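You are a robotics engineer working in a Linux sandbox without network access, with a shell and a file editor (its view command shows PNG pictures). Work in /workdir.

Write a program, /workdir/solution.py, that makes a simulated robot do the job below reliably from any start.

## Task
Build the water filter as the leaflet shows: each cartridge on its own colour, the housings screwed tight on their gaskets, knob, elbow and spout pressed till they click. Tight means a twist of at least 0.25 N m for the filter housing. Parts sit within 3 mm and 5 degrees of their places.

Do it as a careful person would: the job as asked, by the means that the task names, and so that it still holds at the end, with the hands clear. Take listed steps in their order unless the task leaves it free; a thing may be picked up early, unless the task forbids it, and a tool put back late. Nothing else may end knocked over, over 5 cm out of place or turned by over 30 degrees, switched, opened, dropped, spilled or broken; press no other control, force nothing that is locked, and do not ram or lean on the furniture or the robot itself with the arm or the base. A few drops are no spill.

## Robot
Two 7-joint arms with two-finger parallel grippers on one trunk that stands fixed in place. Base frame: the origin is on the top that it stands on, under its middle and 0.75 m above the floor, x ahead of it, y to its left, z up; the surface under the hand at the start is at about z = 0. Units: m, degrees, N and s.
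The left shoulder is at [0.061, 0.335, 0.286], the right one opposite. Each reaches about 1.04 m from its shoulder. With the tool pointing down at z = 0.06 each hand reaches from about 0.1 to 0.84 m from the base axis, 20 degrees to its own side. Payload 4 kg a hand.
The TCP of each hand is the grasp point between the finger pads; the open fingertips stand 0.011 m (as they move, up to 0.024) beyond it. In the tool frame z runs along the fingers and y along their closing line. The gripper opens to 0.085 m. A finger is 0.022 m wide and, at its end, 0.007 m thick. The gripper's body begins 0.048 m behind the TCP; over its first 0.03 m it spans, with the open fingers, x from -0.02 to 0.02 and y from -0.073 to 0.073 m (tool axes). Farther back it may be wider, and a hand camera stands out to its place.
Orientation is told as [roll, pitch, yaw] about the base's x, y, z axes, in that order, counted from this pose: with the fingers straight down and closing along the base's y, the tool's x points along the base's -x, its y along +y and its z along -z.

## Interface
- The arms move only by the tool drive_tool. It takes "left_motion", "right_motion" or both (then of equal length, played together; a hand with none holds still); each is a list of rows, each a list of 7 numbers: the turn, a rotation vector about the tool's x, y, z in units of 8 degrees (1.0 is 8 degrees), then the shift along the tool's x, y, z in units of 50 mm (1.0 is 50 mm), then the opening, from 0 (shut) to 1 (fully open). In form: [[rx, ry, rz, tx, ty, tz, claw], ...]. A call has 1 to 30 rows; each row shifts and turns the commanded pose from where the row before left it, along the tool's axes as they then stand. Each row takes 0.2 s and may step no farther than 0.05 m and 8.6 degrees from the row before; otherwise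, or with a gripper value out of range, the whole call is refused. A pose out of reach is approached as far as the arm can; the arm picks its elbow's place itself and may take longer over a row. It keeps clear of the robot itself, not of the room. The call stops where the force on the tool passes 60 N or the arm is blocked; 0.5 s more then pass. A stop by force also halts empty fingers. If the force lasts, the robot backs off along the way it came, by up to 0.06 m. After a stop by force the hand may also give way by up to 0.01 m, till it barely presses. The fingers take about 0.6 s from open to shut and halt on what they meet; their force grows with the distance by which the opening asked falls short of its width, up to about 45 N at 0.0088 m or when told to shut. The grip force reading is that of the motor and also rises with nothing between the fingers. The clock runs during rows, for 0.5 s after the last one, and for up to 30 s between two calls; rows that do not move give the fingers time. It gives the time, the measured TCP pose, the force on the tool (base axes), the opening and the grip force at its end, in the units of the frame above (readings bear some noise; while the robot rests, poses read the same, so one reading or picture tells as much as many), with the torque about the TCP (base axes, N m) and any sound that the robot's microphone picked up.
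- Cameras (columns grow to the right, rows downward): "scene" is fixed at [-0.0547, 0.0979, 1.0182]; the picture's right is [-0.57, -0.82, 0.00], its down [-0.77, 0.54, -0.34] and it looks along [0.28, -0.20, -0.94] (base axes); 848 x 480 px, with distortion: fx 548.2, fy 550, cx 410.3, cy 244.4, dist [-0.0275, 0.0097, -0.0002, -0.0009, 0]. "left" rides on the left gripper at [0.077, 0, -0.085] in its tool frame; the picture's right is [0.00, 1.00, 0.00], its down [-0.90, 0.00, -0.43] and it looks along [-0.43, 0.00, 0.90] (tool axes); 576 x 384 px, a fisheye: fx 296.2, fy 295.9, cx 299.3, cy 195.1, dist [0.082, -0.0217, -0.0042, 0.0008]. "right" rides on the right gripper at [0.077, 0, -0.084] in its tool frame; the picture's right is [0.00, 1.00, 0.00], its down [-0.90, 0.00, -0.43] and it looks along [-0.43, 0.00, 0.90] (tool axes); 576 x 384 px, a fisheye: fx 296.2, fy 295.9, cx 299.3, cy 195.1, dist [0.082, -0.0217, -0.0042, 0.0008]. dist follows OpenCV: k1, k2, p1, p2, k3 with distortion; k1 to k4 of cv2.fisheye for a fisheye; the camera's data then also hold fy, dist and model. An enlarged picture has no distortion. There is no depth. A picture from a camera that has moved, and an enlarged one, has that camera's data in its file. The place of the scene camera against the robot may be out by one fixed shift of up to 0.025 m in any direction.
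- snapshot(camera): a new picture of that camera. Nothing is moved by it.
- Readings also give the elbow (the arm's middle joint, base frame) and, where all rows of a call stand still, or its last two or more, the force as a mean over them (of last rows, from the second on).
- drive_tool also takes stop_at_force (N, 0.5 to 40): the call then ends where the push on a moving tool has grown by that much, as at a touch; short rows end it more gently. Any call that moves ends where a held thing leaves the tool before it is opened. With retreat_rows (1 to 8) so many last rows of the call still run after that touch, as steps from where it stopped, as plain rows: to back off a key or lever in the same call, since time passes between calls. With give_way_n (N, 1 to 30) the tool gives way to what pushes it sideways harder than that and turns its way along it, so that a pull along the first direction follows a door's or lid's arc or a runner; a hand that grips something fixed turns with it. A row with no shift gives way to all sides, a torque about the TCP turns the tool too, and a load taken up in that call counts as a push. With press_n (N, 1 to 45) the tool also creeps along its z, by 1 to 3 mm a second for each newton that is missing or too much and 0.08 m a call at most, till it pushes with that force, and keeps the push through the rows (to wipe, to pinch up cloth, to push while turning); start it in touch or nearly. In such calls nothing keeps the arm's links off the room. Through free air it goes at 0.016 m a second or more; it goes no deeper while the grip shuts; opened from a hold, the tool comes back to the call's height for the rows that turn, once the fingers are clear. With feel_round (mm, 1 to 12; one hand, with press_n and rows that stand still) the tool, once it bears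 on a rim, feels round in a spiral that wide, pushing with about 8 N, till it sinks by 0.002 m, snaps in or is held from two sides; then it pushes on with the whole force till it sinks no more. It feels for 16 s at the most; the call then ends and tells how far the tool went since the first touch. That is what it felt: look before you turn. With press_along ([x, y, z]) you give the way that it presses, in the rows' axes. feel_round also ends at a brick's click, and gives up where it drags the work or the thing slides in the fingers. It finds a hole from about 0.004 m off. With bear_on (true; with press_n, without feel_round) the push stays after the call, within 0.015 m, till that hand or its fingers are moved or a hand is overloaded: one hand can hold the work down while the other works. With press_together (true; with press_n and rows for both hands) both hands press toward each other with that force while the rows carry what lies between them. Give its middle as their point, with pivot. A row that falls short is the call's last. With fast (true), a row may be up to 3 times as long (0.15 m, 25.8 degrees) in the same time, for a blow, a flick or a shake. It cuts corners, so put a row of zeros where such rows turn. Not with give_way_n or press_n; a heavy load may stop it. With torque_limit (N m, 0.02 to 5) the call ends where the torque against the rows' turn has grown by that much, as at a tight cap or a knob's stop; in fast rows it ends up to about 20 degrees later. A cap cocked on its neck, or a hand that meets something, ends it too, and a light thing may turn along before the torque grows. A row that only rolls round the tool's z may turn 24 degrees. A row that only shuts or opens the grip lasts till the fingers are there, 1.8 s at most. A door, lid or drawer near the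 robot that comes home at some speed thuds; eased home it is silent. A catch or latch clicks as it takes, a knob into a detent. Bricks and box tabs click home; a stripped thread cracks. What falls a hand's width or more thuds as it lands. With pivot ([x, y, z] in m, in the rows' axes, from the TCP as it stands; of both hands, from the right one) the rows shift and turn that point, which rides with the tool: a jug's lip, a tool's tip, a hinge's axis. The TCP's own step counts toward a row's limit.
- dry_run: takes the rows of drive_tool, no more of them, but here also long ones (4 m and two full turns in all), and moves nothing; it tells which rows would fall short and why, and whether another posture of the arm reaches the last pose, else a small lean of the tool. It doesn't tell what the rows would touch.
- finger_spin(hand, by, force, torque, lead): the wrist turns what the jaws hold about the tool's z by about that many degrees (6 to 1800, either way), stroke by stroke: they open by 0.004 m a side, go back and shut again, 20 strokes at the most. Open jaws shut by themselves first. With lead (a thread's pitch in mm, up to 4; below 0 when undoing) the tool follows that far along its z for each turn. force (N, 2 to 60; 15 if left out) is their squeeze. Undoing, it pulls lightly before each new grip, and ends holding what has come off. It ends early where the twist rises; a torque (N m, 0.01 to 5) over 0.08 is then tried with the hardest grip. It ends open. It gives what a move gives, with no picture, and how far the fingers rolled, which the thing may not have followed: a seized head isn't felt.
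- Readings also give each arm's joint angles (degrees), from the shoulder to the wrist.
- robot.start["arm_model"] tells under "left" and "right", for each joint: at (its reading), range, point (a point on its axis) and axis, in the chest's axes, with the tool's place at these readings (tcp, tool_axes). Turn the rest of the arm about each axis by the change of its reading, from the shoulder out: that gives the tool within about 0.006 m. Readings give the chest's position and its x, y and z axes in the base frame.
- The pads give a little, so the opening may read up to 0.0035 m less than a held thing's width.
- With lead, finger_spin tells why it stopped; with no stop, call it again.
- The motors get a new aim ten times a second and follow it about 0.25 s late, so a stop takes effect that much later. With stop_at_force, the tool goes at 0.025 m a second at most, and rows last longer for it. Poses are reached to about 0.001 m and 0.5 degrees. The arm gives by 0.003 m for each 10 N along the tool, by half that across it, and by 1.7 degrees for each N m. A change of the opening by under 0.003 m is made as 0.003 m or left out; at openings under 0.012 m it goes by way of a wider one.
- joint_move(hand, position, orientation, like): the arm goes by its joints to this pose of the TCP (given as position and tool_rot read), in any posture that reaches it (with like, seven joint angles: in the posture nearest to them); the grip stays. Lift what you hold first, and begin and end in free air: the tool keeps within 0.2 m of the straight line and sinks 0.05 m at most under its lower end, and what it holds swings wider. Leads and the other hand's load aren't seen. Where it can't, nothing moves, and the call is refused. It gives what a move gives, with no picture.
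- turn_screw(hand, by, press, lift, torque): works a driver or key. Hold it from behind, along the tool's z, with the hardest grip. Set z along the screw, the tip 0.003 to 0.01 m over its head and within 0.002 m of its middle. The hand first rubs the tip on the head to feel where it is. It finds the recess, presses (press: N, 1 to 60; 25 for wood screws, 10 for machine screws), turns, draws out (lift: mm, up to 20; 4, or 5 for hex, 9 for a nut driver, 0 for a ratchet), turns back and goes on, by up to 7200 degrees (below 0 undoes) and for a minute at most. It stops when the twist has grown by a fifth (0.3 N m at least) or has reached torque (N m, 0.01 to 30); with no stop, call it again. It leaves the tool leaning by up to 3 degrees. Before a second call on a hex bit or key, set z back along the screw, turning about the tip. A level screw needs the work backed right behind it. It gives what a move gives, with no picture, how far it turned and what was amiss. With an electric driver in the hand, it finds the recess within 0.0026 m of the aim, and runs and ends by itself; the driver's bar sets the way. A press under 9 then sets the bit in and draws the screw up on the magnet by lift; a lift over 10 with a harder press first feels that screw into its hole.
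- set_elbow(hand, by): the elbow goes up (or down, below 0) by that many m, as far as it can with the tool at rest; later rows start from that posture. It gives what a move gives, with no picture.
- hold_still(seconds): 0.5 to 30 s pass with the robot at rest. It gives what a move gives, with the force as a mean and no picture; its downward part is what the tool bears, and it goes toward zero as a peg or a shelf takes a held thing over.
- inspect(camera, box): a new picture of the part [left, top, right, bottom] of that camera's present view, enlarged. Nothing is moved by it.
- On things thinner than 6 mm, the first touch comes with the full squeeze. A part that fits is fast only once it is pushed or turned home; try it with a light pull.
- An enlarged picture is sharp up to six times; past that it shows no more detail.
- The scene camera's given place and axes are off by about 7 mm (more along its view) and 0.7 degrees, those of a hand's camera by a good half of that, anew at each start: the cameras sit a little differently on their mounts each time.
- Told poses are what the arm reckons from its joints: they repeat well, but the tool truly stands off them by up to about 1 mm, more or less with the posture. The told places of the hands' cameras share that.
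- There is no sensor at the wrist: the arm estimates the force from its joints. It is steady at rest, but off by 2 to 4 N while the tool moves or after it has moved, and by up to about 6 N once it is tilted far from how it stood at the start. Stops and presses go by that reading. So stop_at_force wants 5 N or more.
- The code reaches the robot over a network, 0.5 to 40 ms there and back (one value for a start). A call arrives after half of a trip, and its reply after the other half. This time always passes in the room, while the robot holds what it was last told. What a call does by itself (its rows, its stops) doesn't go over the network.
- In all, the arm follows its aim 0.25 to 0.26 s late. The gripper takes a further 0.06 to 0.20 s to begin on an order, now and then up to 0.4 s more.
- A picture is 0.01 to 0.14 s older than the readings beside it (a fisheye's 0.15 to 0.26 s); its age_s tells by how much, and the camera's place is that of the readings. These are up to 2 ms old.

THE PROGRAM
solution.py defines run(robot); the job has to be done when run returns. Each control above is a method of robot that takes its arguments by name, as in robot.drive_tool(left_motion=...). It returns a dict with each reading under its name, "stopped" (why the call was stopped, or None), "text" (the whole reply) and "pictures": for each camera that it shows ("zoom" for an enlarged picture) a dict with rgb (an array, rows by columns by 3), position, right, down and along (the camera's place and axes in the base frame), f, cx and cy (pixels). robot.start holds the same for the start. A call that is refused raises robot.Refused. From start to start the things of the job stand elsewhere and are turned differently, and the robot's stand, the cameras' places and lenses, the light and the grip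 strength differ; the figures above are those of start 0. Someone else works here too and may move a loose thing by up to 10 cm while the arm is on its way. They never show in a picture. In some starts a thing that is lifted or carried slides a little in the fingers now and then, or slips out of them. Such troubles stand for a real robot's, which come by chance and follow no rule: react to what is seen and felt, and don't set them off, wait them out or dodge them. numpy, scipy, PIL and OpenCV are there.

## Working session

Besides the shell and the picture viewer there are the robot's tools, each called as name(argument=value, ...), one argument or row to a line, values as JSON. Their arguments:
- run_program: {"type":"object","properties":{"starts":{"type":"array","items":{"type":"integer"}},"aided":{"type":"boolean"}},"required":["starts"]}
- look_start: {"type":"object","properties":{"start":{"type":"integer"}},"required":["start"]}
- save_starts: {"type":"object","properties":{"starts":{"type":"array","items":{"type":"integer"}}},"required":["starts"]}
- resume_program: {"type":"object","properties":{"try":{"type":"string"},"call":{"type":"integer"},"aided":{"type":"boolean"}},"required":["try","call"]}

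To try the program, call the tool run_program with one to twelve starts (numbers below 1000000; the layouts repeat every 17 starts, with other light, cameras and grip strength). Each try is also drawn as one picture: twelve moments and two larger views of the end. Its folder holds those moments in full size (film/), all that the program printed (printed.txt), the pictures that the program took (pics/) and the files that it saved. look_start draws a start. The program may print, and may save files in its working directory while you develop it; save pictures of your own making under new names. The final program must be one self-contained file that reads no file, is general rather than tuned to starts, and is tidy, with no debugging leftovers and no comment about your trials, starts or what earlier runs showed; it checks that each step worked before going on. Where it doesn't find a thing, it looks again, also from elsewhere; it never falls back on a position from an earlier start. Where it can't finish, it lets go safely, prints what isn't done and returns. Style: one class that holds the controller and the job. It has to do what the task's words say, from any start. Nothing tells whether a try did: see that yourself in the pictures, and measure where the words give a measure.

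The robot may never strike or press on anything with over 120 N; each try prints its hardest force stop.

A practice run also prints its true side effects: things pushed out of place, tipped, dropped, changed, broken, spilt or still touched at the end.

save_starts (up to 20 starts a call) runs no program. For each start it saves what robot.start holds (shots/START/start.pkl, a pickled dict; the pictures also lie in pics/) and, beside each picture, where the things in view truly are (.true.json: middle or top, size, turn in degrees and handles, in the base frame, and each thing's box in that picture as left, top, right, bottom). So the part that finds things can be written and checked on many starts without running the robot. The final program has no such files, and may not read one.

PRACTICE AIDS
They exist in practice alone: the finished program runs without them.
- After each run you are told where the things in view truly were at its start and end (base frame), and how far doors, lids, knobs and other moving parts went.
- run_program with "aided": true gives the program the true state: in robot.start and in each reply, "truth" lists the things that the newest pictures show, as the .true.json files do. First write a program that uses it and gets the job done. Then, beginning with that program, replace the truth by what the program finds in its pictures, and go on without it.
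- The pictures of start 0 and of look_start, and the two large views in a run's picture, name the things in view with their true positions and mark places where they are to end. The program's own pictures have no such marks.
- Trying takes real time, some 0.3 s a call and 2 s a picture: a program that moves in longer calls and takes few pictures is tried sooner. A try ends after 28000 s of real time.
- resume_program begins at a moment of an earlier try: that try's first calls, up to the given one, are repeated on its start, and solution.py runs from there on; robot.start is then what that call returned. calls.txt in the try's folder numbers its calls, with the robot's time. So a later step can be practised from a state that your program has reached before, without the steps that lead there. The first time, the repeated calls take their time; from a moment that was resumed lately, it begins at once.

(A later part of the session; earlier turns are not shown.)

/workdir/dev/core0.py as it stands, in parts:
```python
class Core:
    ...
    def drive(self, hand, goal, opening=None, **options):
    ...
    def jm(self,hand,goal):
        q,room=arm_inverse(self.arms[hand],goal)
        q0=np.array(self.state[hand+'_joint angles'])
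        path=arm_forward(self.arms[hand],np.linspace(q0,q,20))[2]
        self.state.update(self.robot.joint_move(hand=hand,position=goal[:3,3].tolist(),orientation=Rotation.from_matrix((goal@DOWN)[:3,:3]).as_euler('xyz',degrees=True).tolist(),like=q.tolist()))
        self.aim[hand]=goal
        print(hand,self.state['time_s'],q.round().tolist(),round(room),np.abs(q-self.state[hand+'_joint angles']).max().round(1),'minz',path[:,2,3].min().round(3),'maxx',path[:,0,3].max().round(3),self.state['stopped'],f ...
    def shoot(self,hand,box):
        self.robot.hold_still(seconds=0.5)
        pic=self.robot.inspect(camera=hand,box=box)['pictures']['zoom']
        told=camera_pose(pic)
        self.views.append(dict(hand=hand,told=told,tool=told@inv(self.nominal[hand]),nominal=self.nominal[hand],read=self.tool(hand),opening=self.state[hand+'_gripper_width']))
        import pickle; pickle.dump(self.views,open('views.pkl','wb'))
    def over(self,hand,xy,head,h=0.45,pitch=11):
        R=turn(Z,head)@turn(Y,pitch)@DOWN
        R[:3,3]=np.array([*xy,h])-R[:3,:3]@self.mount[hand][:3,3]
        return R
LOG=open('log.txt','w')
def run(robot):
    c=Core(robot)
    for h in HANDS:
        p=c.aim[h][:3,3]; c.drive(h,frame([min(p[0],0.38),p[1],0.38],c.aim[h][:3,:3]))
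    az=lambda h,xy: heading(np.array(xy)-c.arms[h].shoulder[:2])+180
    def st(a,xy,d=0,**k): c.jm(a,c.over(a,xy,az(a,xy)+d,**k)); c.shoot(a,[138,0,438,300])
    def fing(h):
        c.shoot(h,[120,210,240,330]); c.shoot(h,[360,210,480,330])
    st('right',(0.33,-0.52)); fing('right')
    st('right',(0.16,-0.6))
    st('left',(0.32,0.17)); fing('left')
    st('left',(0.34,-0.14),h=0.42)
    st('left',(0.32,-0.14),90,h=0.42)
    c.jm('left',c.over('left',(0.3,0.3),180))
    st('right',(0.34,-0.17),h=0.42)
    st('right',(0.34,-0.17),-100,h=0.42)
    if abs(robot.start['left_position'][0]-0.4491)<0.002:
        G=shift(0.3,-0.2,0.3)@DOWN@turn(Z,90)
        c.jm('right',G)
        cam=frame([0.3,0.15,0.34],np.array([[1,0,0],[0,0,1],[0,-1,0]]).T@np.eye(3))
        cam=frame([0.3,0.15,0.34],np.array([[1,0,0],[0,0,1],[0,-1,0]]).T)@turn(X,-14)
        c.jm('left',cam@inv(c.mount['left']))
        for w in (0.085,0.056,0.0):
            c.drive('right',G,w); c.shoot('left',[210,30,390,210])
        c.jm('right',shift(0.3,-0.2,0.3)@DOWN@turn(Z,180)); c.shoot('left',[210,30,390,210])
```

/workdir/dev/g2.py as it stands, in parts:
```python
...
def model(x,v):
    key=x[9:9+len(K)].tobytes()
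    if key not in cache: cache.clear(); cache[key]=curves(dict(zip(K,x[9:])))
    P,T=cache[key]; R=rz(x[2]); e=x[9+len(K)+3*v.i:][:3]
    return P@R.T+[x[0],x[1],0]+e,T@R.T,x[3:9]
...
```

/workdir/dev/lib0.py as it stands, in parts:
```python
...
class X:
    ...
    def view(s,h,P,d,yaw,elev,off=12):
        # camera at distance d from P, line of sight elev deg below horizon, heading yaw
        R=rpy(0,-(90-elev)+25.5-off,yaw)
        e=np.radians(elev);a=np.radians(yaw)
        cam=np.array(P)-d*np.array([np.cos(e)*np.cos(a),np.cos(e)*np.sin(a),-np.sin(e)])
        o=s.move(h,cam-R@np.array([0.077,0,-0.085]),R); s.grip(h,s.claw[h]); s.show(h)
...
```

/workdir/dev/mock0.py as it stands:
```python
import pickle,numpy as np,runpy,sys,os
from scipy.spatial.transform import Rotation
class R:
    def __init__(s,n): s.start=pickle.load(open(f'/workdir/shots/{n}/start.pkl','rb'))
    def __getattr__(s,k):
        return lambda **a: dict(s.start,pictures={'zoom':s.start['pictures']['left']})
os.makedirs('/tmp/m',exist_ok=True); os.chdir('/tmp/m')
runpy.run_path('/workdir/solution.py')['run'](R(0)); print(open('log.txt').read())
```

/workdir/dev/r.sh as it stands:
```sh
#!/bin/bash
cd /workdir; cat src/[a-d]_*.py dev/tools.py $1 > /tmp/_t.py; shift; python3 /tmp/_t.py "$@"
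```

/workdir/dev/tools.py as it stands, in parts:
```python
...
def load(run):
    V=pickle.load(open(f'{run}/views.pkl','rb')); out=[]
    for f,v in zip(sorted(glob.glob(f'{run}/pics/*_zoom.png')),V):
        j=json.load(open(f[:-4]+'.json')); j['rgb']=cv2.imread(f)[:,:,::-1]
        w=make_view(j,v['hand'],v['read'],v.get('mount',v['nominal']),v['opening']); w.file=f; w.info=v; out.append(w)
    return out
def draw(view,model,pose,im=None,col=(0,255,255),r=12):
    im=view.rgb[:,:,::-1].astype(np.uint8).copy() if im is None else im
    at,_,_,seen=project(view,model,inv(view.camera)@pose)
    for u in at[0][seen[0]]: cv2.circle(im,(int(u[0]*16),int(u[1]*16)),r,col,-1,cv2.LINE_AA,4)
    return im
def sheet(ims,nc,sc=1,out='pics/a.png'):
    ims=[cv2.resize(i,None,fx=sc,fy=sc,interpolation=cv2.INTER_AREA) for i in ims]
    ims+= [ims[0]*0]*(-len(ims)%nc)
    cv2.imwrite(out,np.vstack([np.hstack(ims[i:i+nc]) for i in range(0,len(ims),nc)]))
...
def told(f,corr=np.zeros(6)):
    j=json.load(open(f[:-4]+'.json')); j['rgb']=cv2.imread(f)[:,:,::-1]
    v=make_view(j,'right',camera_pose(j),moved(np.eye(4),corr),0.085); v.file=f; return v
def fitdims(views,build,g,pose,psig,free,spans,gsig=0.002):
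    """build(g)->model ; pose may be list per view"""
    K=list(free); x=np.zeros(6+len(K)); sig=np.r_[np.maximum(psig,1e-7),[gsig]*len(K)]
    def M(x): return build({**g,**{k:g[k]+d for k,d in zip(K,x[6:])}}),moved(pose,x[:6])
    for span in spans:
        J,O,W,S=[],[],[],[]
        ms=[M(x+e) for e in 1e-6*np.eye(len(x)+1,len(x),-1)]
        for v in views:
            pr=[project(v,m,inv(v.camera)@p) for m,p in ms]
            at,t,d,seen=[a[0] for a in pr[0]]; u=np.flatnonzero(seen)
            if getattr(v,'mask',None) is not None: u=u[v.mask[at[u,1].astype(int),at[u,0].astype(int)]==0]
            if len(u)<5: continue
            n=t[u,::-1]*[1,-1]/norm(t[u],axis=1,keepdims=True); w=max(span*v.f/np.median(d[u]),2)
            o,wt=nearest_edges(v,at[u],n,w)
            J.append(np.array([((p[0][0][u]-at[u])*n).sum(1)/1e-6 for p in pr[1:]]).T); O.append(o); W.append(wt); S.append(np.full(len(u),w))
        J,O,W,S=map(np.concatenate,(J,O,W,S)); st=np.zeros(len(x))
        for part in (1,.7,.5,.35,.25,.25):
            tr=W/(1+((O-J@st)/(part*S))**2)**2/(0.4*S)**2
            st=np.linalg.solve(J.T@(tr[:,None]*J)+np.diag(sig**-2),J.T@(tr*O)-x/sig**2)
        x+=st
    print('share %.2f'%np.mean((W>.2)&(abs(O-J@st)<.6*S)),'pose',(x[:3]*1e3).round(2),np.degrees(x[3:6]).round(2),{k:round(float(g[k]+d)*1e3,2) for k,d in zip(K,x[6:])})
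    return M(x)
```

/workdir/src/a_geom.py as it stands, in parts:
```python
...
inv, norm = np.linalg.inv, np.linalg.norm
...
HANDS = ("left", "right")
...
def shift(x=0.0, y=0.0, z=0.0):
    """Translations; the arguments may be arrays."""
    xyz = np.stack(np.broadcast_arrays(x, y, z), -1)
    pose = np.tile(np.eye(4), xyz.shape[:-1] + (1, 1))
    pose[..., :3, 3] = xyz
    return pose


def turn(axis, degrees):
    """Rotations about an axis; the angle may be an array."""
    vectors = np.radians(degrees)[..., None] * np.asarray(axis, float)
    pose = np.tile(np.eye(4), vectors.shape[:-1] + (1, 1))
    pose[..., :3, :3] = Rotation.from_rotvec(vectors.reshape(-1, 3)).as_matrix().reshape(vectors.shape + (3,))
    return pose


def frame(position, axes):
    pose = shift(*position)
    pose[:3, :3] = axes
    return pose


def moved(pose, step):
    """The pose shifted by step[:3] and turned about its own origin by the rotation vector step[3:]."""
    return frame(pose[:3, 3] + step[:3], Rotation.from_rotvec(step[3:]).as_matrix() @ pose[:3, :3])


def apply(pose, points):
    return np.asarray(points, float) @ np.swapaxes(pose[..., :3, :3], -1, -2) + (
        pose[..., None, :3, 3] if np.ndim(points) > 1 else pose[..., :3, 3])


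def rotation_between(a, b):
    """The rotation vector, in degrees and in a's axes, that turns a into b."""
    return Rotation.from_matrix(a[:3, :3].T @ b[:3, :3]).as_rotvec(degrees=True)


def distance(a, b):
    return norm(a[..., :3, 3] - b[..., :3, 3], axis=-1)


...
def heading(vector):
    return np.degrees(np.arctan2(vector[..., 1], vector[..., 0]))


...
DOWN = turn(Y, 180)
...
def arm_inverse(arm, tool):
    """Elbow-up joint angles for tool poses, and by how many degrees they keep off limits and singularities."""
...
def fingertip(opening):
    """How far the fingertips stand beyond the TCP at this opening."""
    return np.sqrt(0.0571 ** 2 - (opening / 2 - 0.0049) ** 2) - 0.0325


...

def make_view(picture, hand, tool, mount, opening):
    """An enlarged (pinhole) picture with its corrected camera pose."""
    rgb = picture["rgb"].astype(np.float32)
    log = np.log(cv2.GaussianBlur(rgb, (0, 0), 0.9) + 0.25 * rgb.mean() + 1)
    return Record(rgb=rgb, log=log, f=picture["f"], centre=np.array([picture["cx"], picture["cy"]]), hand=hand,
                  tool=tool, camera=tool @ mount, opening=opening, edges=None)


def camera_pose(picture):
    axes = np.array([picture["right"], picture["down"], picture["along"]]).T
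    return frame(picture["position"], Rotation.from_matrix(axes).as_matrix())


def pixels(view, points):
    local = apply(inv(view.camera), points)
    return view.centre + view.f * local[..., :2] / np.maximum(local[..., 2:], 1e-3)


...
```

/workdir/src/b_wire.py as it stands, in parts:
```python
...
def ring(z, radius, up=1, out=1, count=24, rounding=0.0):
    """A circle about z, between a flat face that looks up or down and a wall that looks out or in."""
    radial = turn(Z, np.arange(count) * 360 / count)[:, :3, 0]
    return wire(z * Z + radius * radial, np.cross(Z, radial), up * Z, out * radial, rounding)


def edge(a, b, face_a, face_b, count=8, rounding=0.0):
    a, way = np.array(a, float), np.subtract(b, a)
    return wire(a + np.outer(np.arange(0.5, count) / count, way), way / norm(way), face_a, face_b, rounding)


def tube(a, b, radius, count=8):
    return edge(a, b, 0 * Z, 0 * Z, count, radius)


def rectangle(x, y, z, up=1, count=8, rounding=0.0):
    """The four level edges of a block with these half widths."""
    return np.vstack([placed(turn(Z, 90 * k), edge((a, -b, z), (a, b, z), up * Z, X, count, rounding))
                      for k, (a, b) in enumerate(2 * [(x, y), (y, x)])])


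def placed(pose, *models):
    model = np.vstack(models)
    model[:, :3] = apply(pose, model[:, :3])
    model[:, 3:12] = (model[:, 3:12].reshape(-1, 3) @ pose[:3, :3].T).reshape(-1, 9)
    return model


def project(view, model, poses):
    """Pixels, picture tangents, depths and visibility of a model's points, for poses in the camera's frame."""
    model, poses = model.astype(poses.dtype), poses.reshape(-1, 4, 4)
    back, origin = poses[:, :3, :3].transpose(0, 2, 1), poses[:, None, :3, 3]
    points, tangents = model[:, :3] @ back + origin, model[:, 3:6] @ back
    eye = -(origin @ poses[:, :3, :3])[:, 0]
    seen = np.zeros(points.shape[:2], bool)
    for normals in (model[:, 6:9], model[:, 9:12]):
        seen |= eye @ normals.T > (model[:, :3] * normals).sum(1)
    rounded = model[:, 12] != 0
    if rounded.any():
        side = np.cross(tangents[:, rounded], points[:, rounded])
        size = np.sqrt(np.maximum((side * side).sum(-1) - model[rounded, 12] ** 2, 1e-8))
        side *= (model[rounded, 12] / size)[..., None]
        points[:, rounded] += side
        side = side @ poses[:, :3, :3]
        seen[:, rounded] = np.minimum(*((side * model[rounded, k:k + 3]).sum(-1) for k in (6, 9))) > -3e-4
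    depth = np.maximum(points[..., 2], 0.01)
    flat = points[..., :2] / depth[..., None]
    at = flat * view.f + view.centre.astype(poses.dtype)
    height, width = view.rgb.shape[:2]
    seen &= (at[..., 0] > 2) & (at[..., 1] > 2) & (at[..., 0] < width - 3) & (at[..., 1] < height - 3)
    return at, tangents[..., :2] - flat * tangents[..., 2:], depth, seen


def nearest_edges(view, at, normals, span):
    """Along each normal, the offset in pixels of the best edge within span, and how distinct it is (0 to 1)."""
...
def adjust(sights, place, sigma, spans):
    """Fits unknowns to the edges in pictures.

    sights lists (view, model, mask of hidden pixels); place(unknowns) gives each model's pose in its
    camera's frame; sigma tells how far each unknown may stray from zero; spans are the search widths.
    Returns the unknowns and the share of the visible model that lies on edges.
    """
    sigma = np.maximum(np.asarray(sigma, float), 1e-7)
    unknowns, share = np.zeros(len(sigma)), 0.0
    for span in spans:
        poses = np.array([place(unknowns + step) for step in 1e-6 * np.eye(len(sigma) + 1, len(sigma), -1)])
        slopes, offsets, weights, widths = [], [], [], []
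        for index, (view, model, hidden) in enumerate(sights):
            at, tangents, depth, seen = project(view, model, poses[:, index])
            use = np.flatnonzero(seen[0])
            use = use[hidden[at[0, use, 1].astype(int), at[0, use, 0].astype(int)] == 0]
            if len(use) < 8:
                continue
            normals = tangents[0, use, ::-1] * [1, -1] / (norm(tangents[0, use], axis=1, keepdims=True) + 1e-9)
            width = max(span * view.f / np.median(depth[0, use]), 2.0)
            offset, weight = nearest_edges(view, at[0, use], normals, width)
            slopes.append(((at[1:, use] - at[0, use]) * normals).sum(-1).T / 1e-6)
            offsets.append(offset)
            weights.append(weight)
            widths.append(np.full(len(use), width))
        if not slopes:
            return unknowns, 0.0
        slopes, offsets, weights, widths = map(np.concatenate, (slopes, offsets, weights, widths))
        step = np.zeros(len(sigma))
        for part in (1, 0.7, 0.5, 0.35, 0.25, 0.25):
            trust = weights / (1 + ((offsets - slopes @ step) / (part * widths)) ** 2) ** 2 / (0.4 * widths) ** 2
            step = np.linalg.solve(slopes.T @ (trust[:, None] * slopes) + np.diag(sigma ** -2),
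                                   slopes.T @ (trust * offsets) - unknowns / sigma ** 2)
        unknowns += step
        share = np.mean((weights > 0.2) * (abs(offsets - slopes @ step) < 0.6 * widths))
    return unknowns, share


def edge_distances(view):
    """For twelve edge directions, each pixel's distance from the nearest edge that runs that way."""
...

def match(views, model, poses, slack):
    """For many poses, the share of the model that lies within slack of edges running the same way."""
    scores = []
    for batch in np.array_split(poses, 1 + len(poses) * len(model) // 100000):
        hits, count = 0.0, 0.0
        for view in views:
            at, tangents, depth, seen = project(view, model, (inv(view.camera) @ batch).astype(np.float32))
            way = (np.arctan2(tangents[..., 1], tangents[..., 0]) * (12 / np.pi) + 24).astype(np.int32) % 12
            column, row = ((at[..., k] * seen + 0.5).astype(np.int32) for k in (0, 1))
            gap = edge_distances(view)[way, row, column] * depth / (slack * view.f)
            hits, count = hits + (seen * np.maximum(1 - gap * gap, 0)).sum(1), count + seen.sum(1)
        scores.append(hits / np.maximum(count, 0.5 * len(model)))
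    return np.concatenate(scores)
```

View /workdir/pics/a.png

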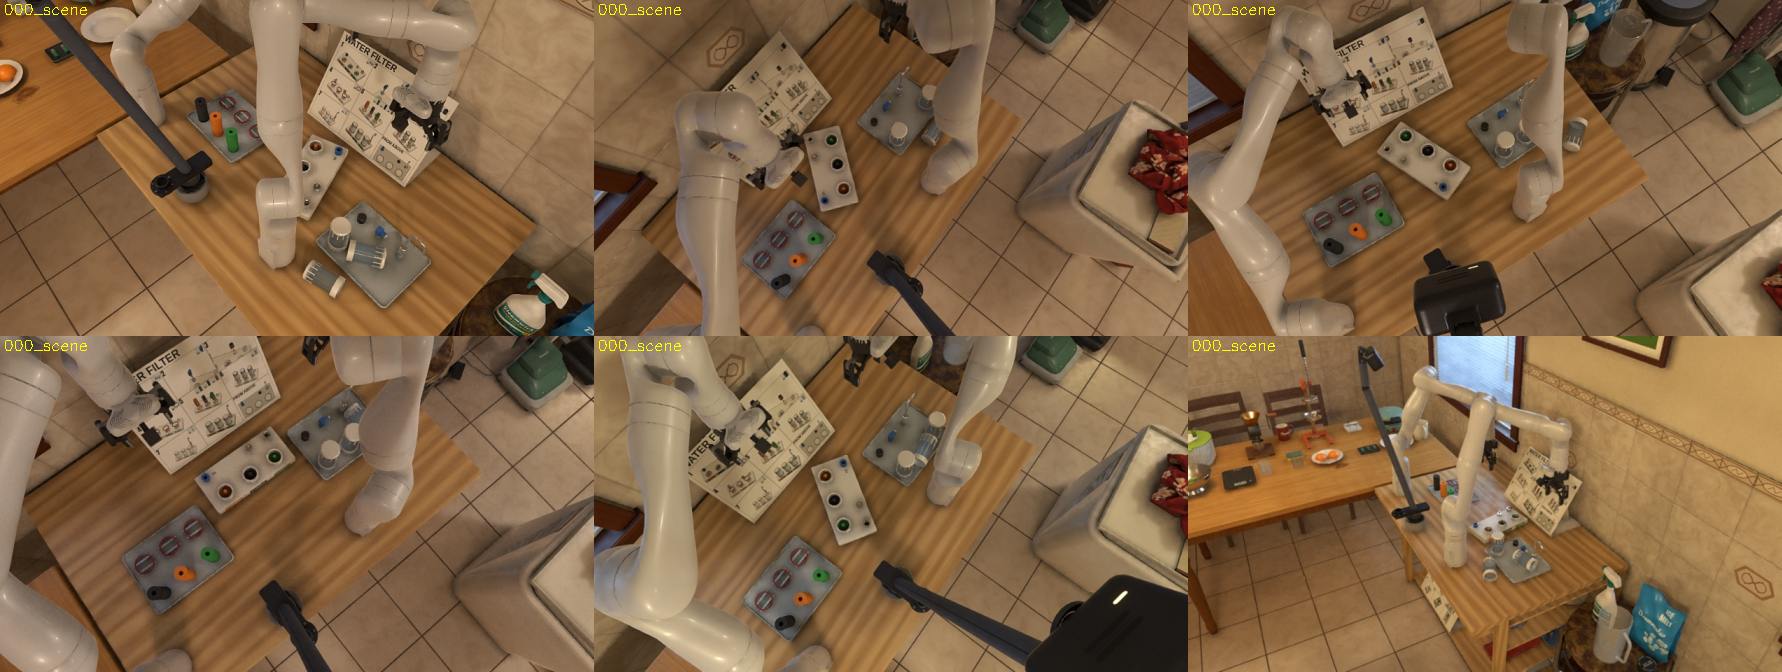

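```bash
cd /workdir && cat > src/c_parts.py <<'E'


# ---------------------------------------------------------------- the parts and the gripper
# A part's frame has its origin under its foot and z along its axis. Nose and nozzle point along y.

NECKS = [shift(x, -0.028) for x in (-0.088, 0.0, 0.088)]
INLET, STEM, OUTLET = shift(-0.110, 0.042), shift(0.044, 0.042), shift(0.110, 0.042)
DECK, RIM = 0.030, 0.046
THREAD_START, THREAD_END, PITCH = 0.042, 0.033, 0.003
FULL_OPENING = 0.085


def lattice(low, high, step=0.003):
    axes = [np.linspace(a, b, 1 + int(np.ceil(abs(b - a) / step))) for a, b in zip(low, high)]
    return np.stack(np.meshgrid(*axes), -1).reshape(-1, 3)


def rod(radius, low, high, step=0.003):
    points = lattice((-radius, -radius, low), (radius, radius, high), step)
    points[:, :2] *= radius / np.maximum(norm(points[:, :2], axis=1, keepdims=True), radius)
    return points


def gripper_pieces(opening):
    """The hand as convex clouds of points, in the tool frame."""
    inner, tip = opening / 2, fingertip(opening)
    finger = [lattice((-0.011, inner, tip - 0.005), (0.011, inner + 0.007, tip), 0.008),
              lattice((-0.011, inner, tip - 0.038), (0.011, inner + 0.013, tip - 0.005), 0.012),
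              lattice((-0.018, inner + 0.008, tip - 0.07), (0.018, inner + 0.032, tip - 0.042), 0.014)]
    body = [lattice((-0.021, -0.072, -0.095), (0.021, 0.072, -0.049), 0.018),
            lattice((0.035, -0.018, -0.125), (0.103, 0.018, -0.08), 0.02),
            lattice((0.04, -0.05, -0.19), (0.095, 0.05, -0.135), 0.03), rod(0.05, -0.33, -0.08, 0.03)]
    return finger + [piece * [1, -1, 1] for piece in finger] + body


def grasps(width, lows, pitches, spins, offset=0.0):
    """Tool poses in a part's frame, a row of spins for each style. The pads end at the height low."""
    return np.array([shift(y=offset, z=low + 0.008 * np.cos(tilt) + 0.011 * abs(np.sin(tilt))) @ turn(Z, spins)
                     @ turn(Y, np.degrees(tilt)) @ DOWN @ shift(z=0.008 - fingertip(width))
                     for low in lows for tilt in np.radians(pitches)])


def base_wires():
    necks = [placed(neck, ring(0.045, 0.0187, out=-1), ring(0.045, 0.0237, count=12), ring(0.0486, 0.005, count=8))
             for neck in NECKS]
    return np.vstack([*necks, rectangle(0.137, 0.062, 0.027, count=16, rounding=0.003),
                      placed(INLET, ring(0.0453, 0.0119, count=16)),
                      placed(STEM, ring(0.0415, 0.0103, count=12)),
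                      placed(OUTLET, ring(0.0453, 0.0133, count=12), ring(0.0453, 0.0074, count=8))])


def elbow_wires():
    corner = edge((0.007, 0.007, 0.022), (0.007, 0.007, 0.036), X, Y, 6, 0.002)
    nose = placed(shift(z=0.029) @ turn(X, -90), tube((0, 0, 0.010), (0, 0, 0.021), 0.0073, 6),
                  ring(0.0216, 0.0073, count=16), ring(0.0256, 0.005, count=12))
    return np.vstack([nose, *(placed(turn(Z, 90 * k), corner) for k in range(4)),
                      rectangle(0.007, 0.007, 0.036, 1, 6, 0.002), rectangle(0.007, 0.007, 0.022, -1, 6, 0.002)])


def spout_wires():
    bends = apply(shift(y=0.025, z=0.110) @ turn(X, np.arange(0, -181, -30)), (0, -0.025, 0))
    return np.vstack([tube((0, 0, 0.022), (0, 0, 0.047), 0.0095, 6), ring(0.0485, 0.0095, count=16),
                      tube((0, 0, 0.052), bends[0], 0.0044, 12),
                      *(tube(a, b, 0.0044, 3) for a, b in zip(bends, bends[1:]))])


def housing_wires():
    return np.vstack([ring(0, 0.028, up=-1), ring(0.014, 0.028), tube((0, 0, 0.002), (0, 0, 0.072), 0.0277, 10),
                      ring(0.0953, 0.0277, up=0, count=24), ring(0.0995, 0.0248, out=0)])


ROUND, ACROSS = np.arange(0, 360, 10), np.array([90, 270])
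BASE = Record(name="base", round=False, wires=base_wires(),
              pieces=[lattice((-0.14, -0.065, 0.027), (0.14, 0.065, DECK)), apply(STEM, rod(0.0105, DECK, 0.056)),
                      *(apply(neck, rod(0.024, DECK, 0.05)) for neck in NECKS),
                      *(apply(port, rod(0.0135, DECK, RIM)) for port in (INLET, OUTLET))])
ELBOW = Record(name="elbow", round=False, width=0.018, wires=elbow_wires(),
               pieces=[rod(0.007, 0, 0.02), lattice((-0.009, -0.009, 0.02), (0.009, 0.026, 0.038))],
               grasps=grasps(0.018, [0.021], np.arange(-48, 49, 6), ACROSS))
KNOB = Record(name="knob", round=True, width=0.026, pieces=[rod(0.013, 0, 0.022)],
              wires=np.vstack([ring(0.0205, 0.0119, rounding=0.001), ring(0, 0.013, up=-1),
                               tube((0, 0, 0.002), (0, 0, 0.018), 0.013, 5)]),
              grasps=grasps(0.026, [0.008], np.arange(-36, 37, 6), ROUND))
GASKET = Record(name="gasket", round=True, width=0.0065, pieces=[rod(0.0285, 0, 0.003)],
                wires=np.vstack([ring(0.0015, 0.027, 0, 0, 40, 0.0015), ring(0.0015, 0.0258, 0, 0, 40, 0.0015)]),
                grasps=(turn(Z, ROUND) @ shift(y=0.0252, z=0.0006 + fingertip(0.0065)) @ DOWN)[None])
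CARTRIDGE = Record(name="cartridge", round=True, width=0.035, pieces=[rod(0.0175, 0, 0.085)],
                   wires=np.vstack([ring(0.085, 0.0175), ring(0.085, 0.0055, out=0, count=12), ring(0, 0.0175, up=-1),
                                    tube((0, 0, 0.002), (0, 0, 0.083), 0.0175)]),
                   grasps=grasps(0.035, [0.058], np.arange(-72, 73, 8), ROUND))
HOUSING = Record(name="housing", round=True, width=0.0553, wires=housing_wires(), pieces=[rod(0.028, 0, 0.1)],
                 grasps=grasps(0.0553, [0.072, 0.055], np.arange(-88, 89, 8), ROUND))
SPOUT = Record(name="spout", round=False, width=0.009, wires=spout_wires(),
               pieces=[rod(0.0095, 0, 0.049), rod(0.0045, 0.049, 0.11),
                       lattice((-0.0045, -0.0045, 0.11), (0.0045, 0.0545, 0.14))],
               grasps=grasps(0.009, [0.075], np.arange(-30, 31, 6), ACROSS, offset=0.004))
E
python3 - <<'E'
s=open('/workdir/src/c_parts.py').read()
s=s.replace('''wires=np.vstack([ring(0.0015, 0.027, 0, 0, 40, 0.0015), ring(0.0015, 0.0258, 0, 0, 40, 0.0015)]),''','''wires=np.vstack([ring(0.0015 + up * 0.0013, 0.0264 + out * 0.0019, up, out, 36, 0.0002)
                                 for up in (1, -1) for out in (1, -1)]),''')
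open('/workdir/src/c_parts.py','w').write(s)
s=open('/workdir/src/b_wire.py').read()
s=s.replace('''        side *= (model[rounded, 12] / size)[..., None]
        points[:, rounded] += side
        side = side @ poses[:, :3, :3]
        seen[:, rounded] = np.minimum(*((side * model[rounded, k:k + 3]).sum(-1) for k in (6, 9))) > -3e-4
''','''        side *= (np.sign(model[rounded, 12]) / size)[..., None]
        points[:, rounded] += side * abs(model[rounded, 12:])
        side = side @ poses[:, :3, :3]
        seen[:, rounded] = np.minimum(*((side * model[rounded, k:k + 3]).sum(-1) for k in (6, 9))) > -0.05
''')
s=s.replace('''    seen &= (at[..., 0] > 2) & (at[..., 1] > 2) & (at[..., 0] < width - 3) & (at[..., 1] < height - 3)
    return at, tangents[..., :2] - flat * tangents[..., 2:], depth, seen
''','''    cells = (np.clip(at[..., 1] + 0.5, 0, height - 1).astype(np.int32) * width
             + np.clip(at[..., 0] + 0.5, 0, width - 1).astype(np.int32))
    return Record(at=at, tangents=tangents[..., :2] - flat * tangents[..., 2:], depth=depth, cells=cells,
                  facing=seen, seen=seen & (depth < view.veil.take(cells)))
''')
s=s.replace('''    """Pixels, picture tangents, depths and visibility of a model's points, for poses in the camera's frame."""''','''    """How a model's points show in a view, for poses in the camera's frame."""''')
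s=s.replace('''    sights lists (view, model, mask of hidden pixels); place(unknowns) gives each model's pose in its
    camera's frame; sigma tells how far each unknown may stray from zero; spans are the search widths.
    Returns the unknowns and the share of the visible model that lies on edges.
''','''    sights lists pairs of view and model; place(unknowns) gives each model's pose in its camera's frame;
    sigma tells how far each unknown may stray from zero; spans are the search widths, round by round.
''')
s=s.replace('''    unknowns, share = np.zeros(len(sigma)), 0.0
''','''    unknowns = np.zeros(len(sigma))
''')
s=s.replace('''        for index, (view, model, hidden) in enumerate(sights):
            at, tangents, depth, seen = project(view, model, poses[:, index])
            use = np.flatnonzero(seen[0])
            use = use[hidden[at[0, use, 1].astype(int), at[0, use, 0].astype(int)] == 0]
            if len(use) < 8:
                continue
            normals = tangents[0, use, ::-1] * [1, -1] / (norm(tangents[0, use], axis=1, keepdims=True) + 1e-9)
            width = max(span * view.f / np.median(depth[0, use]), 2.0)
            offset, weight = nearest_edges(view, at[0, use], normals, width)
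            slopes.append(((at[1:, use] - at[0, use]) * normals).sum(-1).T / 1e-6)
''','''        for index, (view, model) in enumerate(sights):
            shown = project(view, model, poses[:, index])
            use = np.flatnonzero(shown.seen[0])
            if len(use) < 8:
                continue
            at, tangents = shown.at[:, use], shown.tangents[0, use]
            normals = tangents[:, ::-1] * [1, -1] / (norm(tangents, axis=1, keepdims=True) + 1e-9)
            width = max(span * view.f / np.median(shown.depth[0, use]), 2.0)
            offset, weight = nearest_edges(view, at[0], normals, width)
            slopes.append(((at[1:] - at[0]) * normals).sum(-1).T / 1e-6)
''')
s=s.replace('''            return unknowns, 0.0
''','''            break
''').replace('''        share = np.mean((weights > 0.2) * (abs(offsets - slopes @ step) < 0.6 * widths))
    return unknowns, share
''','''    return unknowns
''')
s=s[:s.index('def match(')]+'''def match(view, model, poses, slack):
    """For many poses, the share of the model that lies within slack of edges running the same way."""
    scores, poses = [], (inv(view.camera) @ poses).astype(np.float32).reshape(-1, 4, 4)
    for batch in np.array_split(poses, 1 + len(poses) * len(model) // 50000):
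        shown = project(view, model, batch)
        way = (np.arctan2(shown.tangents[..., 1], shown.tangents[..., 0]) * (12 / np.pi) + 24).astype(np.int32) % 12
        gap = edge_distances(view).take(way * view.veil.size + shown.cells)
        gap /= np.maximum(slack * view.f / shown.depth, 2.0)
        hits = (shown.seen * np.maximum(1 - gap * gap, 0)).sum(1)
        scores.append(hits / np.maximum(shown.seen.sum(1), 0.6 * shown.facing.sum(1) + 1))
    return np.concatenate(scores)
'''
open('/workdir/src/b_wire.py','w').write(s)
s=open('/workdir/src/a_geom.py').read()
a=s.index('def make_view'); b=s.index('def camera_pose')
s=s[:a]+'''def make_view(picture, camera):
    """An enlarged (pinhole) picture. Its veil holds, for each pixel, the depth beyond which nothing shows."""
    rgb = picture["rgb"].astype(np.float32)
    log = np.log(cv2.GaussianBlur(rgb, (0, 0), 0.9) + 0.25 * rgb.mean() + 1)
    veil = np.pad(np.full(np.subtract(rgb.shape[:2], 6), 9, np.float32), 3)
    return Record(rgb=rgb, log=log, veil=veil, edges=None, camera=camera, f=picture["f"],
                  centre=np.array([picture["cx"], picture["cy"]]))


def hide_behind(view, pose, pieces):
    """Adds convex pieces to the view's veil."""
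    for piece in pieces:
        depth = apply(inv(view.camera) @ pose, piece)[:, 2]
        if depth.min() > 0.02:
            outline = cv2.convexHull(pixels(view, apply(pose, piece)).astype(np.int32))
            covered = cv2.fillConvexPoly(np.zeros(view.veil.shape, np.uint8), outline, 1) > 0
            view.veil[covered] = np.minimum(view.veil[covered], depth.max() + 0.002)


'''+s[b:]
open('/workdir/src/a_geom.py','w').write(s)
s=open('/workdir/dev/tools.py').read()
s=s.replace("w=make_view(j,v['hand'],v['read'],v.get('mount',v['nominal']),v['opening']); w.file=f; w.info=v; out.append(w)","w=make_view(j,v['read']@v.get('mount',v['nominal'])); w.file=f; w.info=v; w.tool=v['read']; w.hand=v['hand']; hide_behind(w,w.tool,gripper_pieces(v['opening'])); out.append(w)")
s=s.replace("at,_,_,seen=project(view,model,inv(view.camera)@pose)","p=project(view,model,inv(view.camera)@pose); at,seen=p.at,p.seen")
s=s.replace("v=make_view(j,'right',camera_pose(j),moved(np.eye(4),corr),0.085)","v=make_view(j,camera_pose(j)@moved(np.eye(4),corr))")
s=s.replace("pr=[project(v,m,inv(v.camera)@p) for m,p in ms]","pr=[(q.at,q.tangents,q.depth,q.seen) for q in (project(v,m,inv(v.camera)@p) for m,p in ms)]")
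open('/workdir/dev/tools.py','w').write(s)
E
cat > /tmp/s.py <<'E'
import time
def search(view,kind,rests,step,top=12):
    c=view.camera; xy=lattice((-.1,-.85,0),(.6,.5,0),step)
    rests=np.array(rests)
    mid=np.vstack(kind.pieces).mean(0)
    out=[]
    for r in rests:
        u=pixels(view,xy+apply(r,mid)); ok=((u>0)&(u<576)).all(1)
        P=shift(*xy[ok].T)@r
        s=match(view,kind.wires[::2],P,step*1.2); i=np.argsort(-s)[:60]; out+=[(s[k],P[k]) for k in i]
    out.sort(key=lambda a:-a[0]); keep=[]
    for s,p in out:
        if all(distance(p,q)>0.02 or norm(rotation_between(p,q))>40 for _,q in keep): keep.append((s,p))
        if len(keep)>=top: break
    res=[]
    for s,p in keep:
        x=adjust([(view,kind.wires)],lambda x:[inv(view.camera)@moved(p,x)],[.01,.01,.004,.01,.01,.2],[.006,.004,.003,.002,.0015])
        q=moved(p,x); res.append((match(view,kind.wires,q,.0015)[0],s,q))
    return sorted(res,key=lambda a:-a[0])
ims=[]
for s in (0,8,11,15):
    V=load(f'runs/011_start{s}')
    for vi,kinds in ((0,'ekhs'),(3,'ekhl'),(4,'gc'),(9,'b')):
        v=V[vi]; im=None
        for k in kinds:
            t=time.time()
            kind,rests,step,n={'e':(ELBOW,shift(z=.004)@turn(Z,np.arange(0,360,20)),.004,1),'k':(KNOB,[shift(z=.004)],.004,1),'h':(HOUSING,[shift(z=.004)],.005,2),
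              's':(SPOUT,shift(z=.004)@turn(Z,np.arange(0,360,10))@turn(X,-3),.004,1),'l':(HOUSING,turn(Z,np.arange(0,360,10))@shift(-.05,0,.03)@turn(Y,90),.006,2),
              'g':(GASKET,[shift(z=.012)],.004,3),'c':(CARTRIDGE,[shift(z=.004)],.004,3),'b':(BASE,turn(Z,np.arange(0,360,4)),.008,1)}[k]
            r=search(v,kind,rests,step)
            print(s,vi,k,'%.1fs'%(time.time()-t),[(round(float(a),2),round(float(b),2)) for a,b,_ in r[:n+2]])
            for a,b,q in r[:n]:
                im=draw(v,kind.wires,q,im,r=20)
        ims.append(im)
sheet(ims,4,.75)
E
dev/r.sh /tmp/s.py
```

```text
0 0 e 5.1s [(0.5, 0.9), (0.46, 0.91), (0.44, 0.9)]
0 0 k 0.2s [(0.88, 0.96), (0.57, 0.91), (0.53, 0.87)]
0 0 h 0.1s [(0.64, 0.87), (0.36, 0.88), (0.35, 0.89), (0.3, 0.86)]
0 0 s 3.9s [(0.49, 0.89), (0.49, 0.9), (0.44, 0.9)]
0 3 e 4.6s [(0.46, 0.87), (0.45, 0.89), (0.44, 0.86)]
0 3 k 0.2s [(0.91, 0.93), (0.54, 0.88), (0.53, 0.85)]
0 3 h 0.1s [(0.36, 0.9), (0.35, 0.88), (0.31, 0.84), (0.31, 0.82)]
0 3 l 1.6s [(0.35, 0.91), (0.33, 0.94), (0.32, 0.92), (0.31, 0.92)]
0 4 g 0.7s [(0.87, 0.92), (0.87, 0.87), (0.86, 0.92)]
0 4 c 0.1s [(0.87, 0.88), (0.84, 0.97), (0.79, 0.93), (0.47, 0.74), (0.34, 0.64)]
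0 9 b 5.9s [(0.67, 0.77), (0.44, 0.95), (0.35, 0.75)]
8 0 e 4.9s [(0.62, 0.87), (0.52, 0.71), (0.49, 0.75)]
8 0 k 0.2s [(0.86, 0.97), (0.62, 0.9), (0.52, 0.73)]
8 0 h 0.1s [(0.59, 0.84), (0.36, 0.6), (0.26, 0.52), (0.26, 0.47)]
8 0 s 3.6s [(0.53, 0.88), (0.43, 0.71), (0.39, 0.7)]
8 3 e 4.2s [(0.59, 0.79), (0.51, 0.8), (0.48, 0.74)]
8 3 k 0.2s [(0.78, 0.94), (0.48, 0.77), (0.46, 0.76)]
8 3 h 0.1s [(0.54, 0.81), (0.33, 0.47), (0.22, 0.49), (0.21, 0.39)]
8 3 l 1.4s [(0.67, 0.89), (0.59, 0.85), (0.53, 0.67), (0.48, 0.73)]
8 4 g 0.6s [(0.94, 0.95), (0.92, 0.95), (0.91, 0.94)]
8 4 c 0.1s [(0.88, 0.95), (0.86, 0.93), (0.83, 0.95), (0.48, 0.74), (0.36, 0.71)]
8 9 b 5.4s [(0.86, 0.93), (0.36, 0.68), (0.26, 0.65)]
11 0 e 4.2s [(0.72, 0.91), (0.7, 0.8), (0.62, 0.76)]
11 0 k 0.2s [(0.92, 0.94), (0.55, 0.66), (0.55, 0.74)]
11 0 h 0.1s [(0.57, 0.84), (0.29, 0.53), (0.29, 0.63), (0.26, 0.63)]
11 0 s 3.3s [(0.63, 0.9), (0.59, 0.82), (0.53, 0.78)]
11 3 e 4.1s [(0.66, 0.84), (0.66, 0.79), (0.65, 0.79)]
11 3 k 0.2s [(0.93, 0.94), (0.68, 0.69), (0.51, 0.7)]
11 3 h 0.1s [(0.59, 0.85), (0.41, 0.63), (0.4, 0.6), (0.33, 0.58)]
11 3 l 1.3s [(0.63, 0.86), (0.59, 0.91), (0.5, 0.73), (0.48, 0.71)]
11 4 g 0.5s [(0.91, 0.91), (0.91, 0.9), (0.9, 0.93)]
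11 4 c 0.1s [(0.89, 0.96), (0.88, 0.95), (0.86, 0.96), (0.43, 0.74), (0.35, 0.75)]
11 9 b 5.7s [(0.89, 0.97), (0.37, 0.68), (0.3, 0.64)]
15 0 e 4.6s [(0.72, 0.87), (0.63, 0.8), (0.57, 0.84)]
15 0 k 0.2s [(0.94, 0.95), (0.59, 0.93), (0.55, 0.71)]
15 0 h 0.1s [(0.65, 0.87), (0.29, 0.52), (0.28, 0.47), (0.23, 0.53)]
15 0 s 3.8s [(0.64, 0.84), (0.49, 0.74), (0.47, 0.7)]
15 3 e 4.4s [(0.6, 0.77), (0.54, 0.78), (0.54, 0.84)]
15 3 k 0.1s [(0.95, 0.96), (0.52, 0.63), (0.52, 0.75)]
15 3 h 0.1s [(0.68, 0.83), (0.3, 0.53), (0.26, 0.46), (0.26, 0.45)]
15 3 l 1.3s [(0.65, 0.86), (0.48, 0.91), (0.46, 0.74), (0.45, 0.77)]
15 4 g 0.6s [(0.9, 0.93), (0.89, 0.93), (0.88, 0.93), (0.42, 0.63)]
15 4 c 0.1s [(0.92, 0.96), (0.87, 0.94), (0.87, 0.95), (0.36, 0.59), (0.35, 0.52)]
15 9 b 5.8s [(0.9, 0.97), (0.58, 0.63), (0.17, 0.61)]
```

View /workdir/pics/a.png

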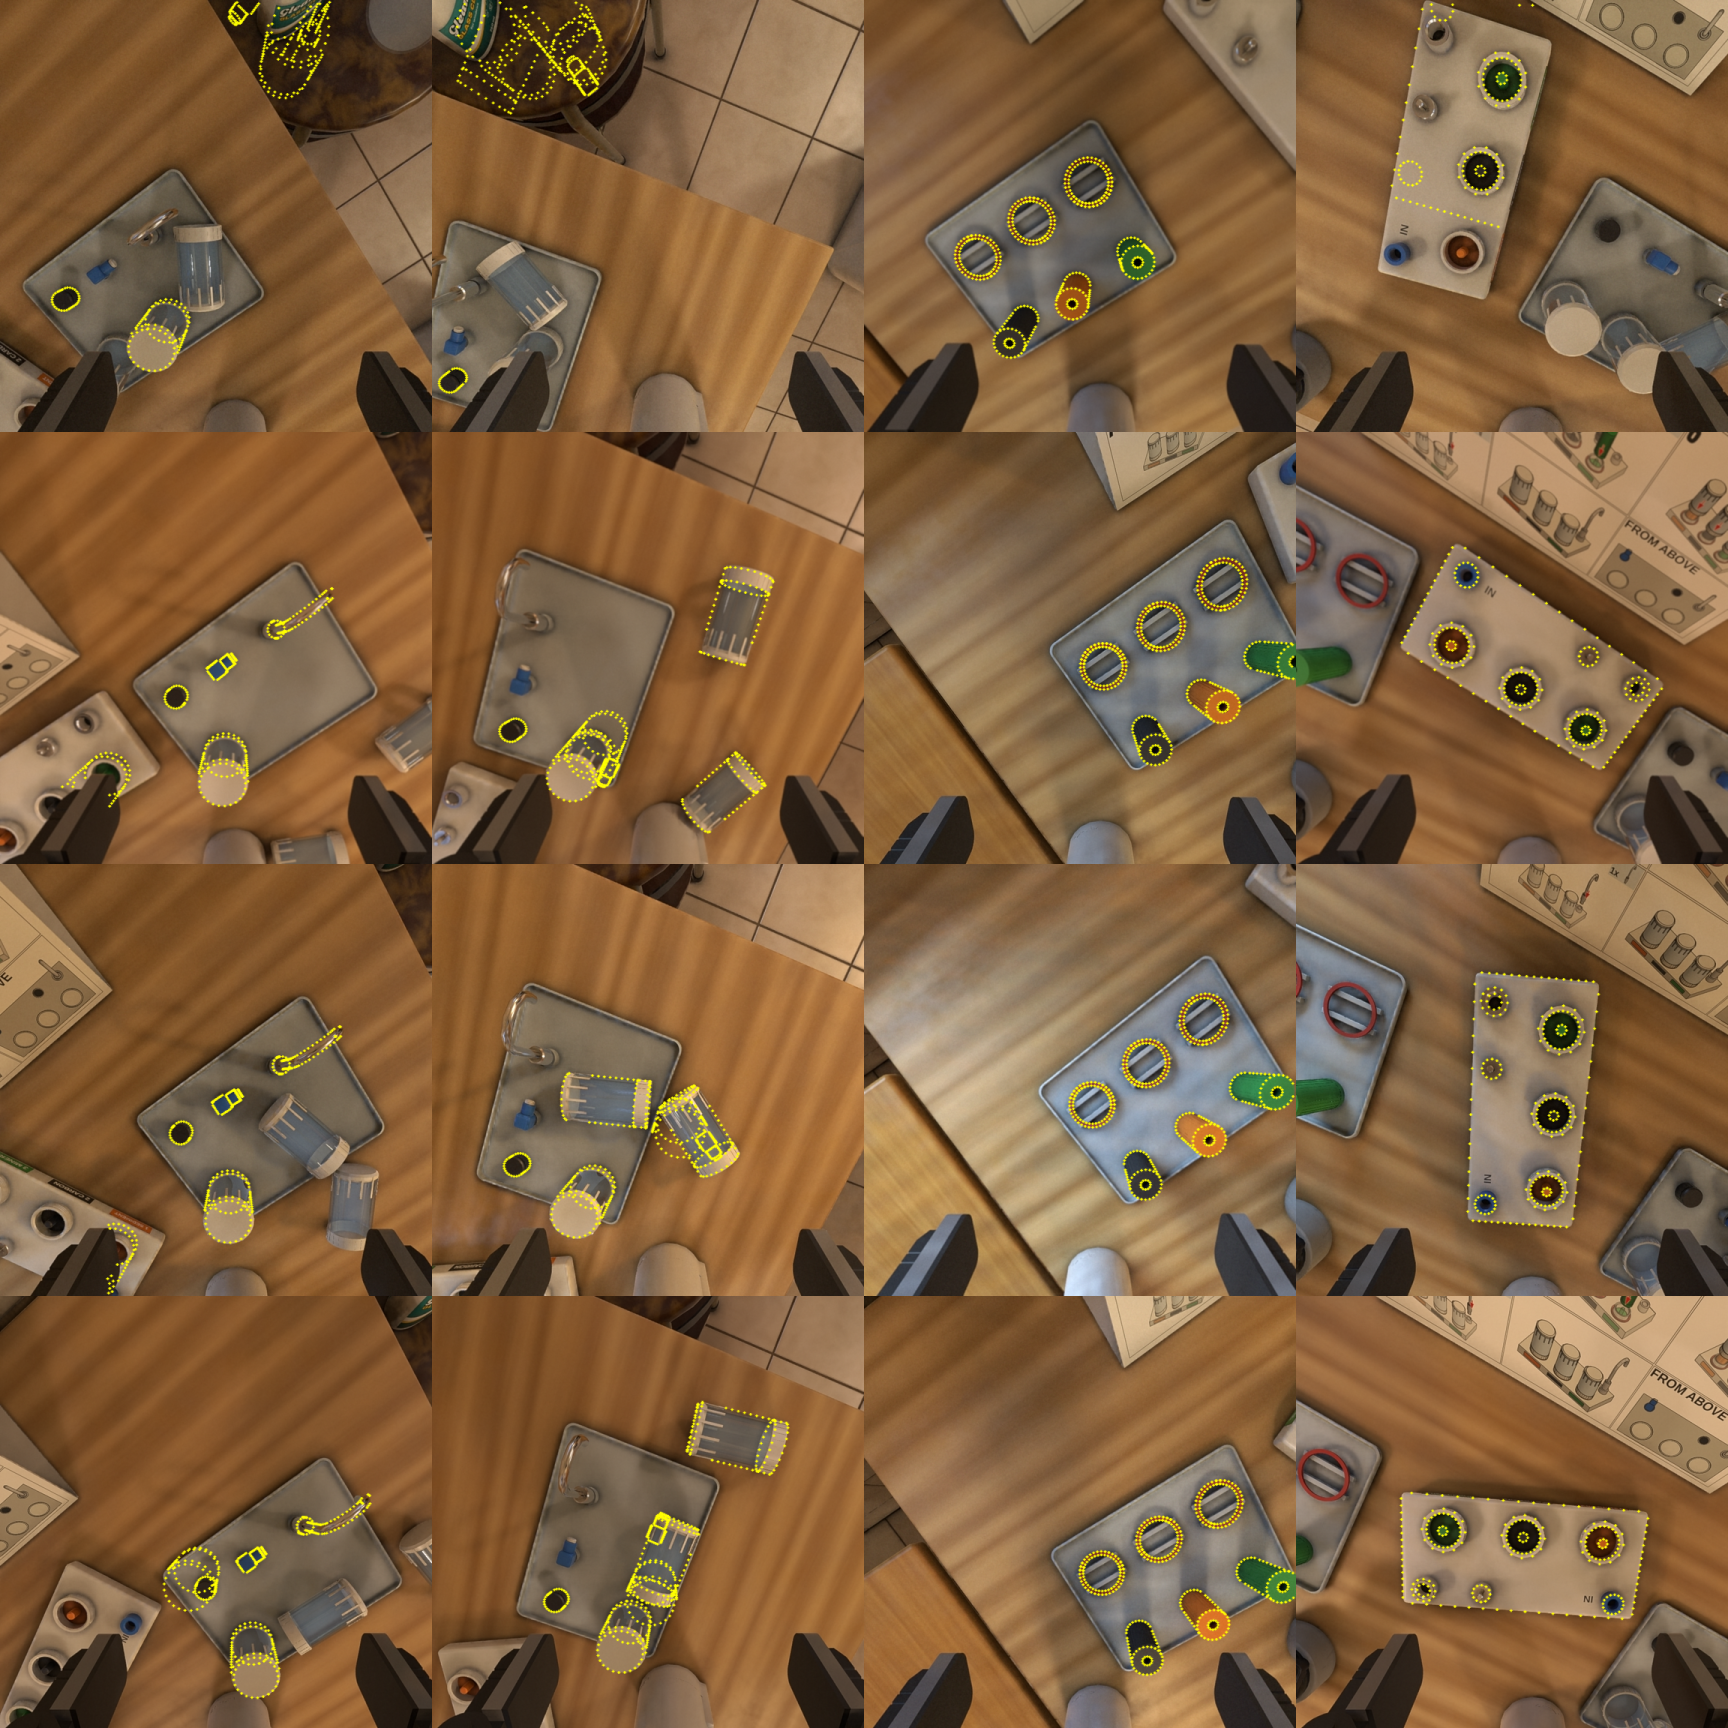

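```bash
cd /workdir && python3 - <<'E'
s=open('dev/core0.py').read()
s=s[:s.index("def run(robot):")]+'''def run(robot):
    c=Core(robot)
    for h in HANDS:
        p=c.aim[h][:3,3]; c.drive(h,frame([min(p[0],0.38),p[1],0.38],c.aim[h][:3,:3]))
    az=lambda h,xy: heading(np.array(xy)-c.arms[h].shoulder[:2])+180
    def st(a,xy,d=0,**k): c.jm(a,c.over(a,xy,az(a,xy)+d,**k)); c.shoot(a,[138,0,438,300])
    def fing(h):
        c.shoot(h,[120,210,240,330]); c.shoot(h,[360,210,480,330])
    def calib(h):
        B=np.array([0.33,-0.16,0.03])
        for o in c.state.get('truth',{}).get('things',[]) if isinstance(c.state.get('truth'),dict) else c.state.get('truth',[]):
            if o['name']=='water filter base': B[:2]=o['centre'][:2]
        for d,dist,p in ((-110,.36,0),(110,.36,0),(0,.25,0),(-60,.25,15),(60,.25,-12)):
            R=turn(Z,az(h,B[:2])+d)@turn(Y,p)@DOWN
            R[:3,3]=B-R[:3,:3]@(c.mount[h][:3,3]+dist*np.array([-.33,0,.94]))
            if arm_inverse(c.arms[h],R)[1]<2: print('skip',h,d,file=LOG); continue
            c.jm(h,R); c.shoot(h,[138,0,438,300])
    st('right',(0.30,-0.38)); st('right',(0.28,-0.58)); fing('right'); st('right',(0.08,-0.62))
    st('left',(0.28,0.17)); fing('left')
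    st('left',(0.34,-0.14),h=0.42); calib('left')
    c.jm('left',c.over('left',(0.3,0.3),180))
    st('right',(0.34,-0.17),h=0.42); calib('right')
'''
open('dev/core0.py','w').write(s)
E
cat src/a_geom.py dev/core0.py > solution.py; python3 dev/mock0.py | cut -c1-150 | tail -22
```

```text
right 0.0 [-12.0, -26.0, 0.0, 117.0, -0.0, 78.0, 0.0] 28 131.3 minz 0.341 maxx 0.355 None
right 0.0 [-49.0, -13.0, 0.0, 110.0, -0.0, 72.0, 0.0] 35 161.9 minz 0.341 maxx 0.355 None
right 0.0 [-86.0, -20.0, 0.0, 114.0, -0.0, 75.0, 0.0] 31 199.4 minz 0.341 maxx 0.355 None
left 0.0 [36.0, -22.0, -0.0, 116.0, 0.0, 76.0, -0.0] 29 141.1 minz 0.304 maxx 0.454 None
left 0.0 [59.0, 17.0, -0.0, 85.0, 0.0, 68.0, -0.0] 49 141.0 minz 0.304 maxx 0.454 None
left 0.0 [65.0, 34.0, -0.0, 64.0, 0.0, 82.0, 106.0] 35 51.5 minz 0.284 maxx 0.454 None
left 0.0 [57.0, 34.0, -0.0, 64.0, -0.0, 82.0, -106.0] 35 246.8 minz 0.284 maxx 0.454 None
left 0.0 [61.0, 40.0, -0.0, 71.0, -0.0, 68.0, -0.0] 49 141.0 minz 0.181 maxx 0.454 None
left 0.0 [50.0, 35.0, -0.0, 85.0, -17.0, 56.0, 80.0] 44 60.9 minz 0.177 maxx 0.454 None
left 0.0 [53.0, 48.0, -0.0, 58.0, -10.0, 82.0, -50.0] 35 190.8 minz 0.176 maxx 0.454 None
left 0.0 [14.0, -27.0, -0.0, 118.0, 3.0, 78.0, -14.0] 27 155.2 minz 0.304 maxx 0.454 None
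right 0.0 [29.0, -14.0, -0.0, 116.0, -0.0, 67.0, 0.0] 29 131.5 minz 0.324 maxx 0.355 None
right 0.0 [25.0, 2.0, -0.0, 109.0, -0.0, 69.0, -103.0] 36 234.4 minz 0.285 maxx 0.355 None
right 0.0 [40.0, 2.0, -0.0, 109.0, 0.0, 69.0, 103.0] 36 73.3 minz 0.285 maxx 0.355 None
right 0.0 [32.0, 12.0, -0.0, 119.0, 0.0, 49.0, 0.0] 26 131.6 minz 0.182 maxx 0.355 None
right 0.0 [53.0, 8.0, -0.0, 128.0, 22.0, 44.0, -96.0] 17 227.9 minz 0.178 maxx 0.355 None
right 0.0 [45.0, 20.0, -0.0, 111.0, 10.0, 59.0, 41.0] 34 91.1 minz 0.177 maxx 0.355 None
```

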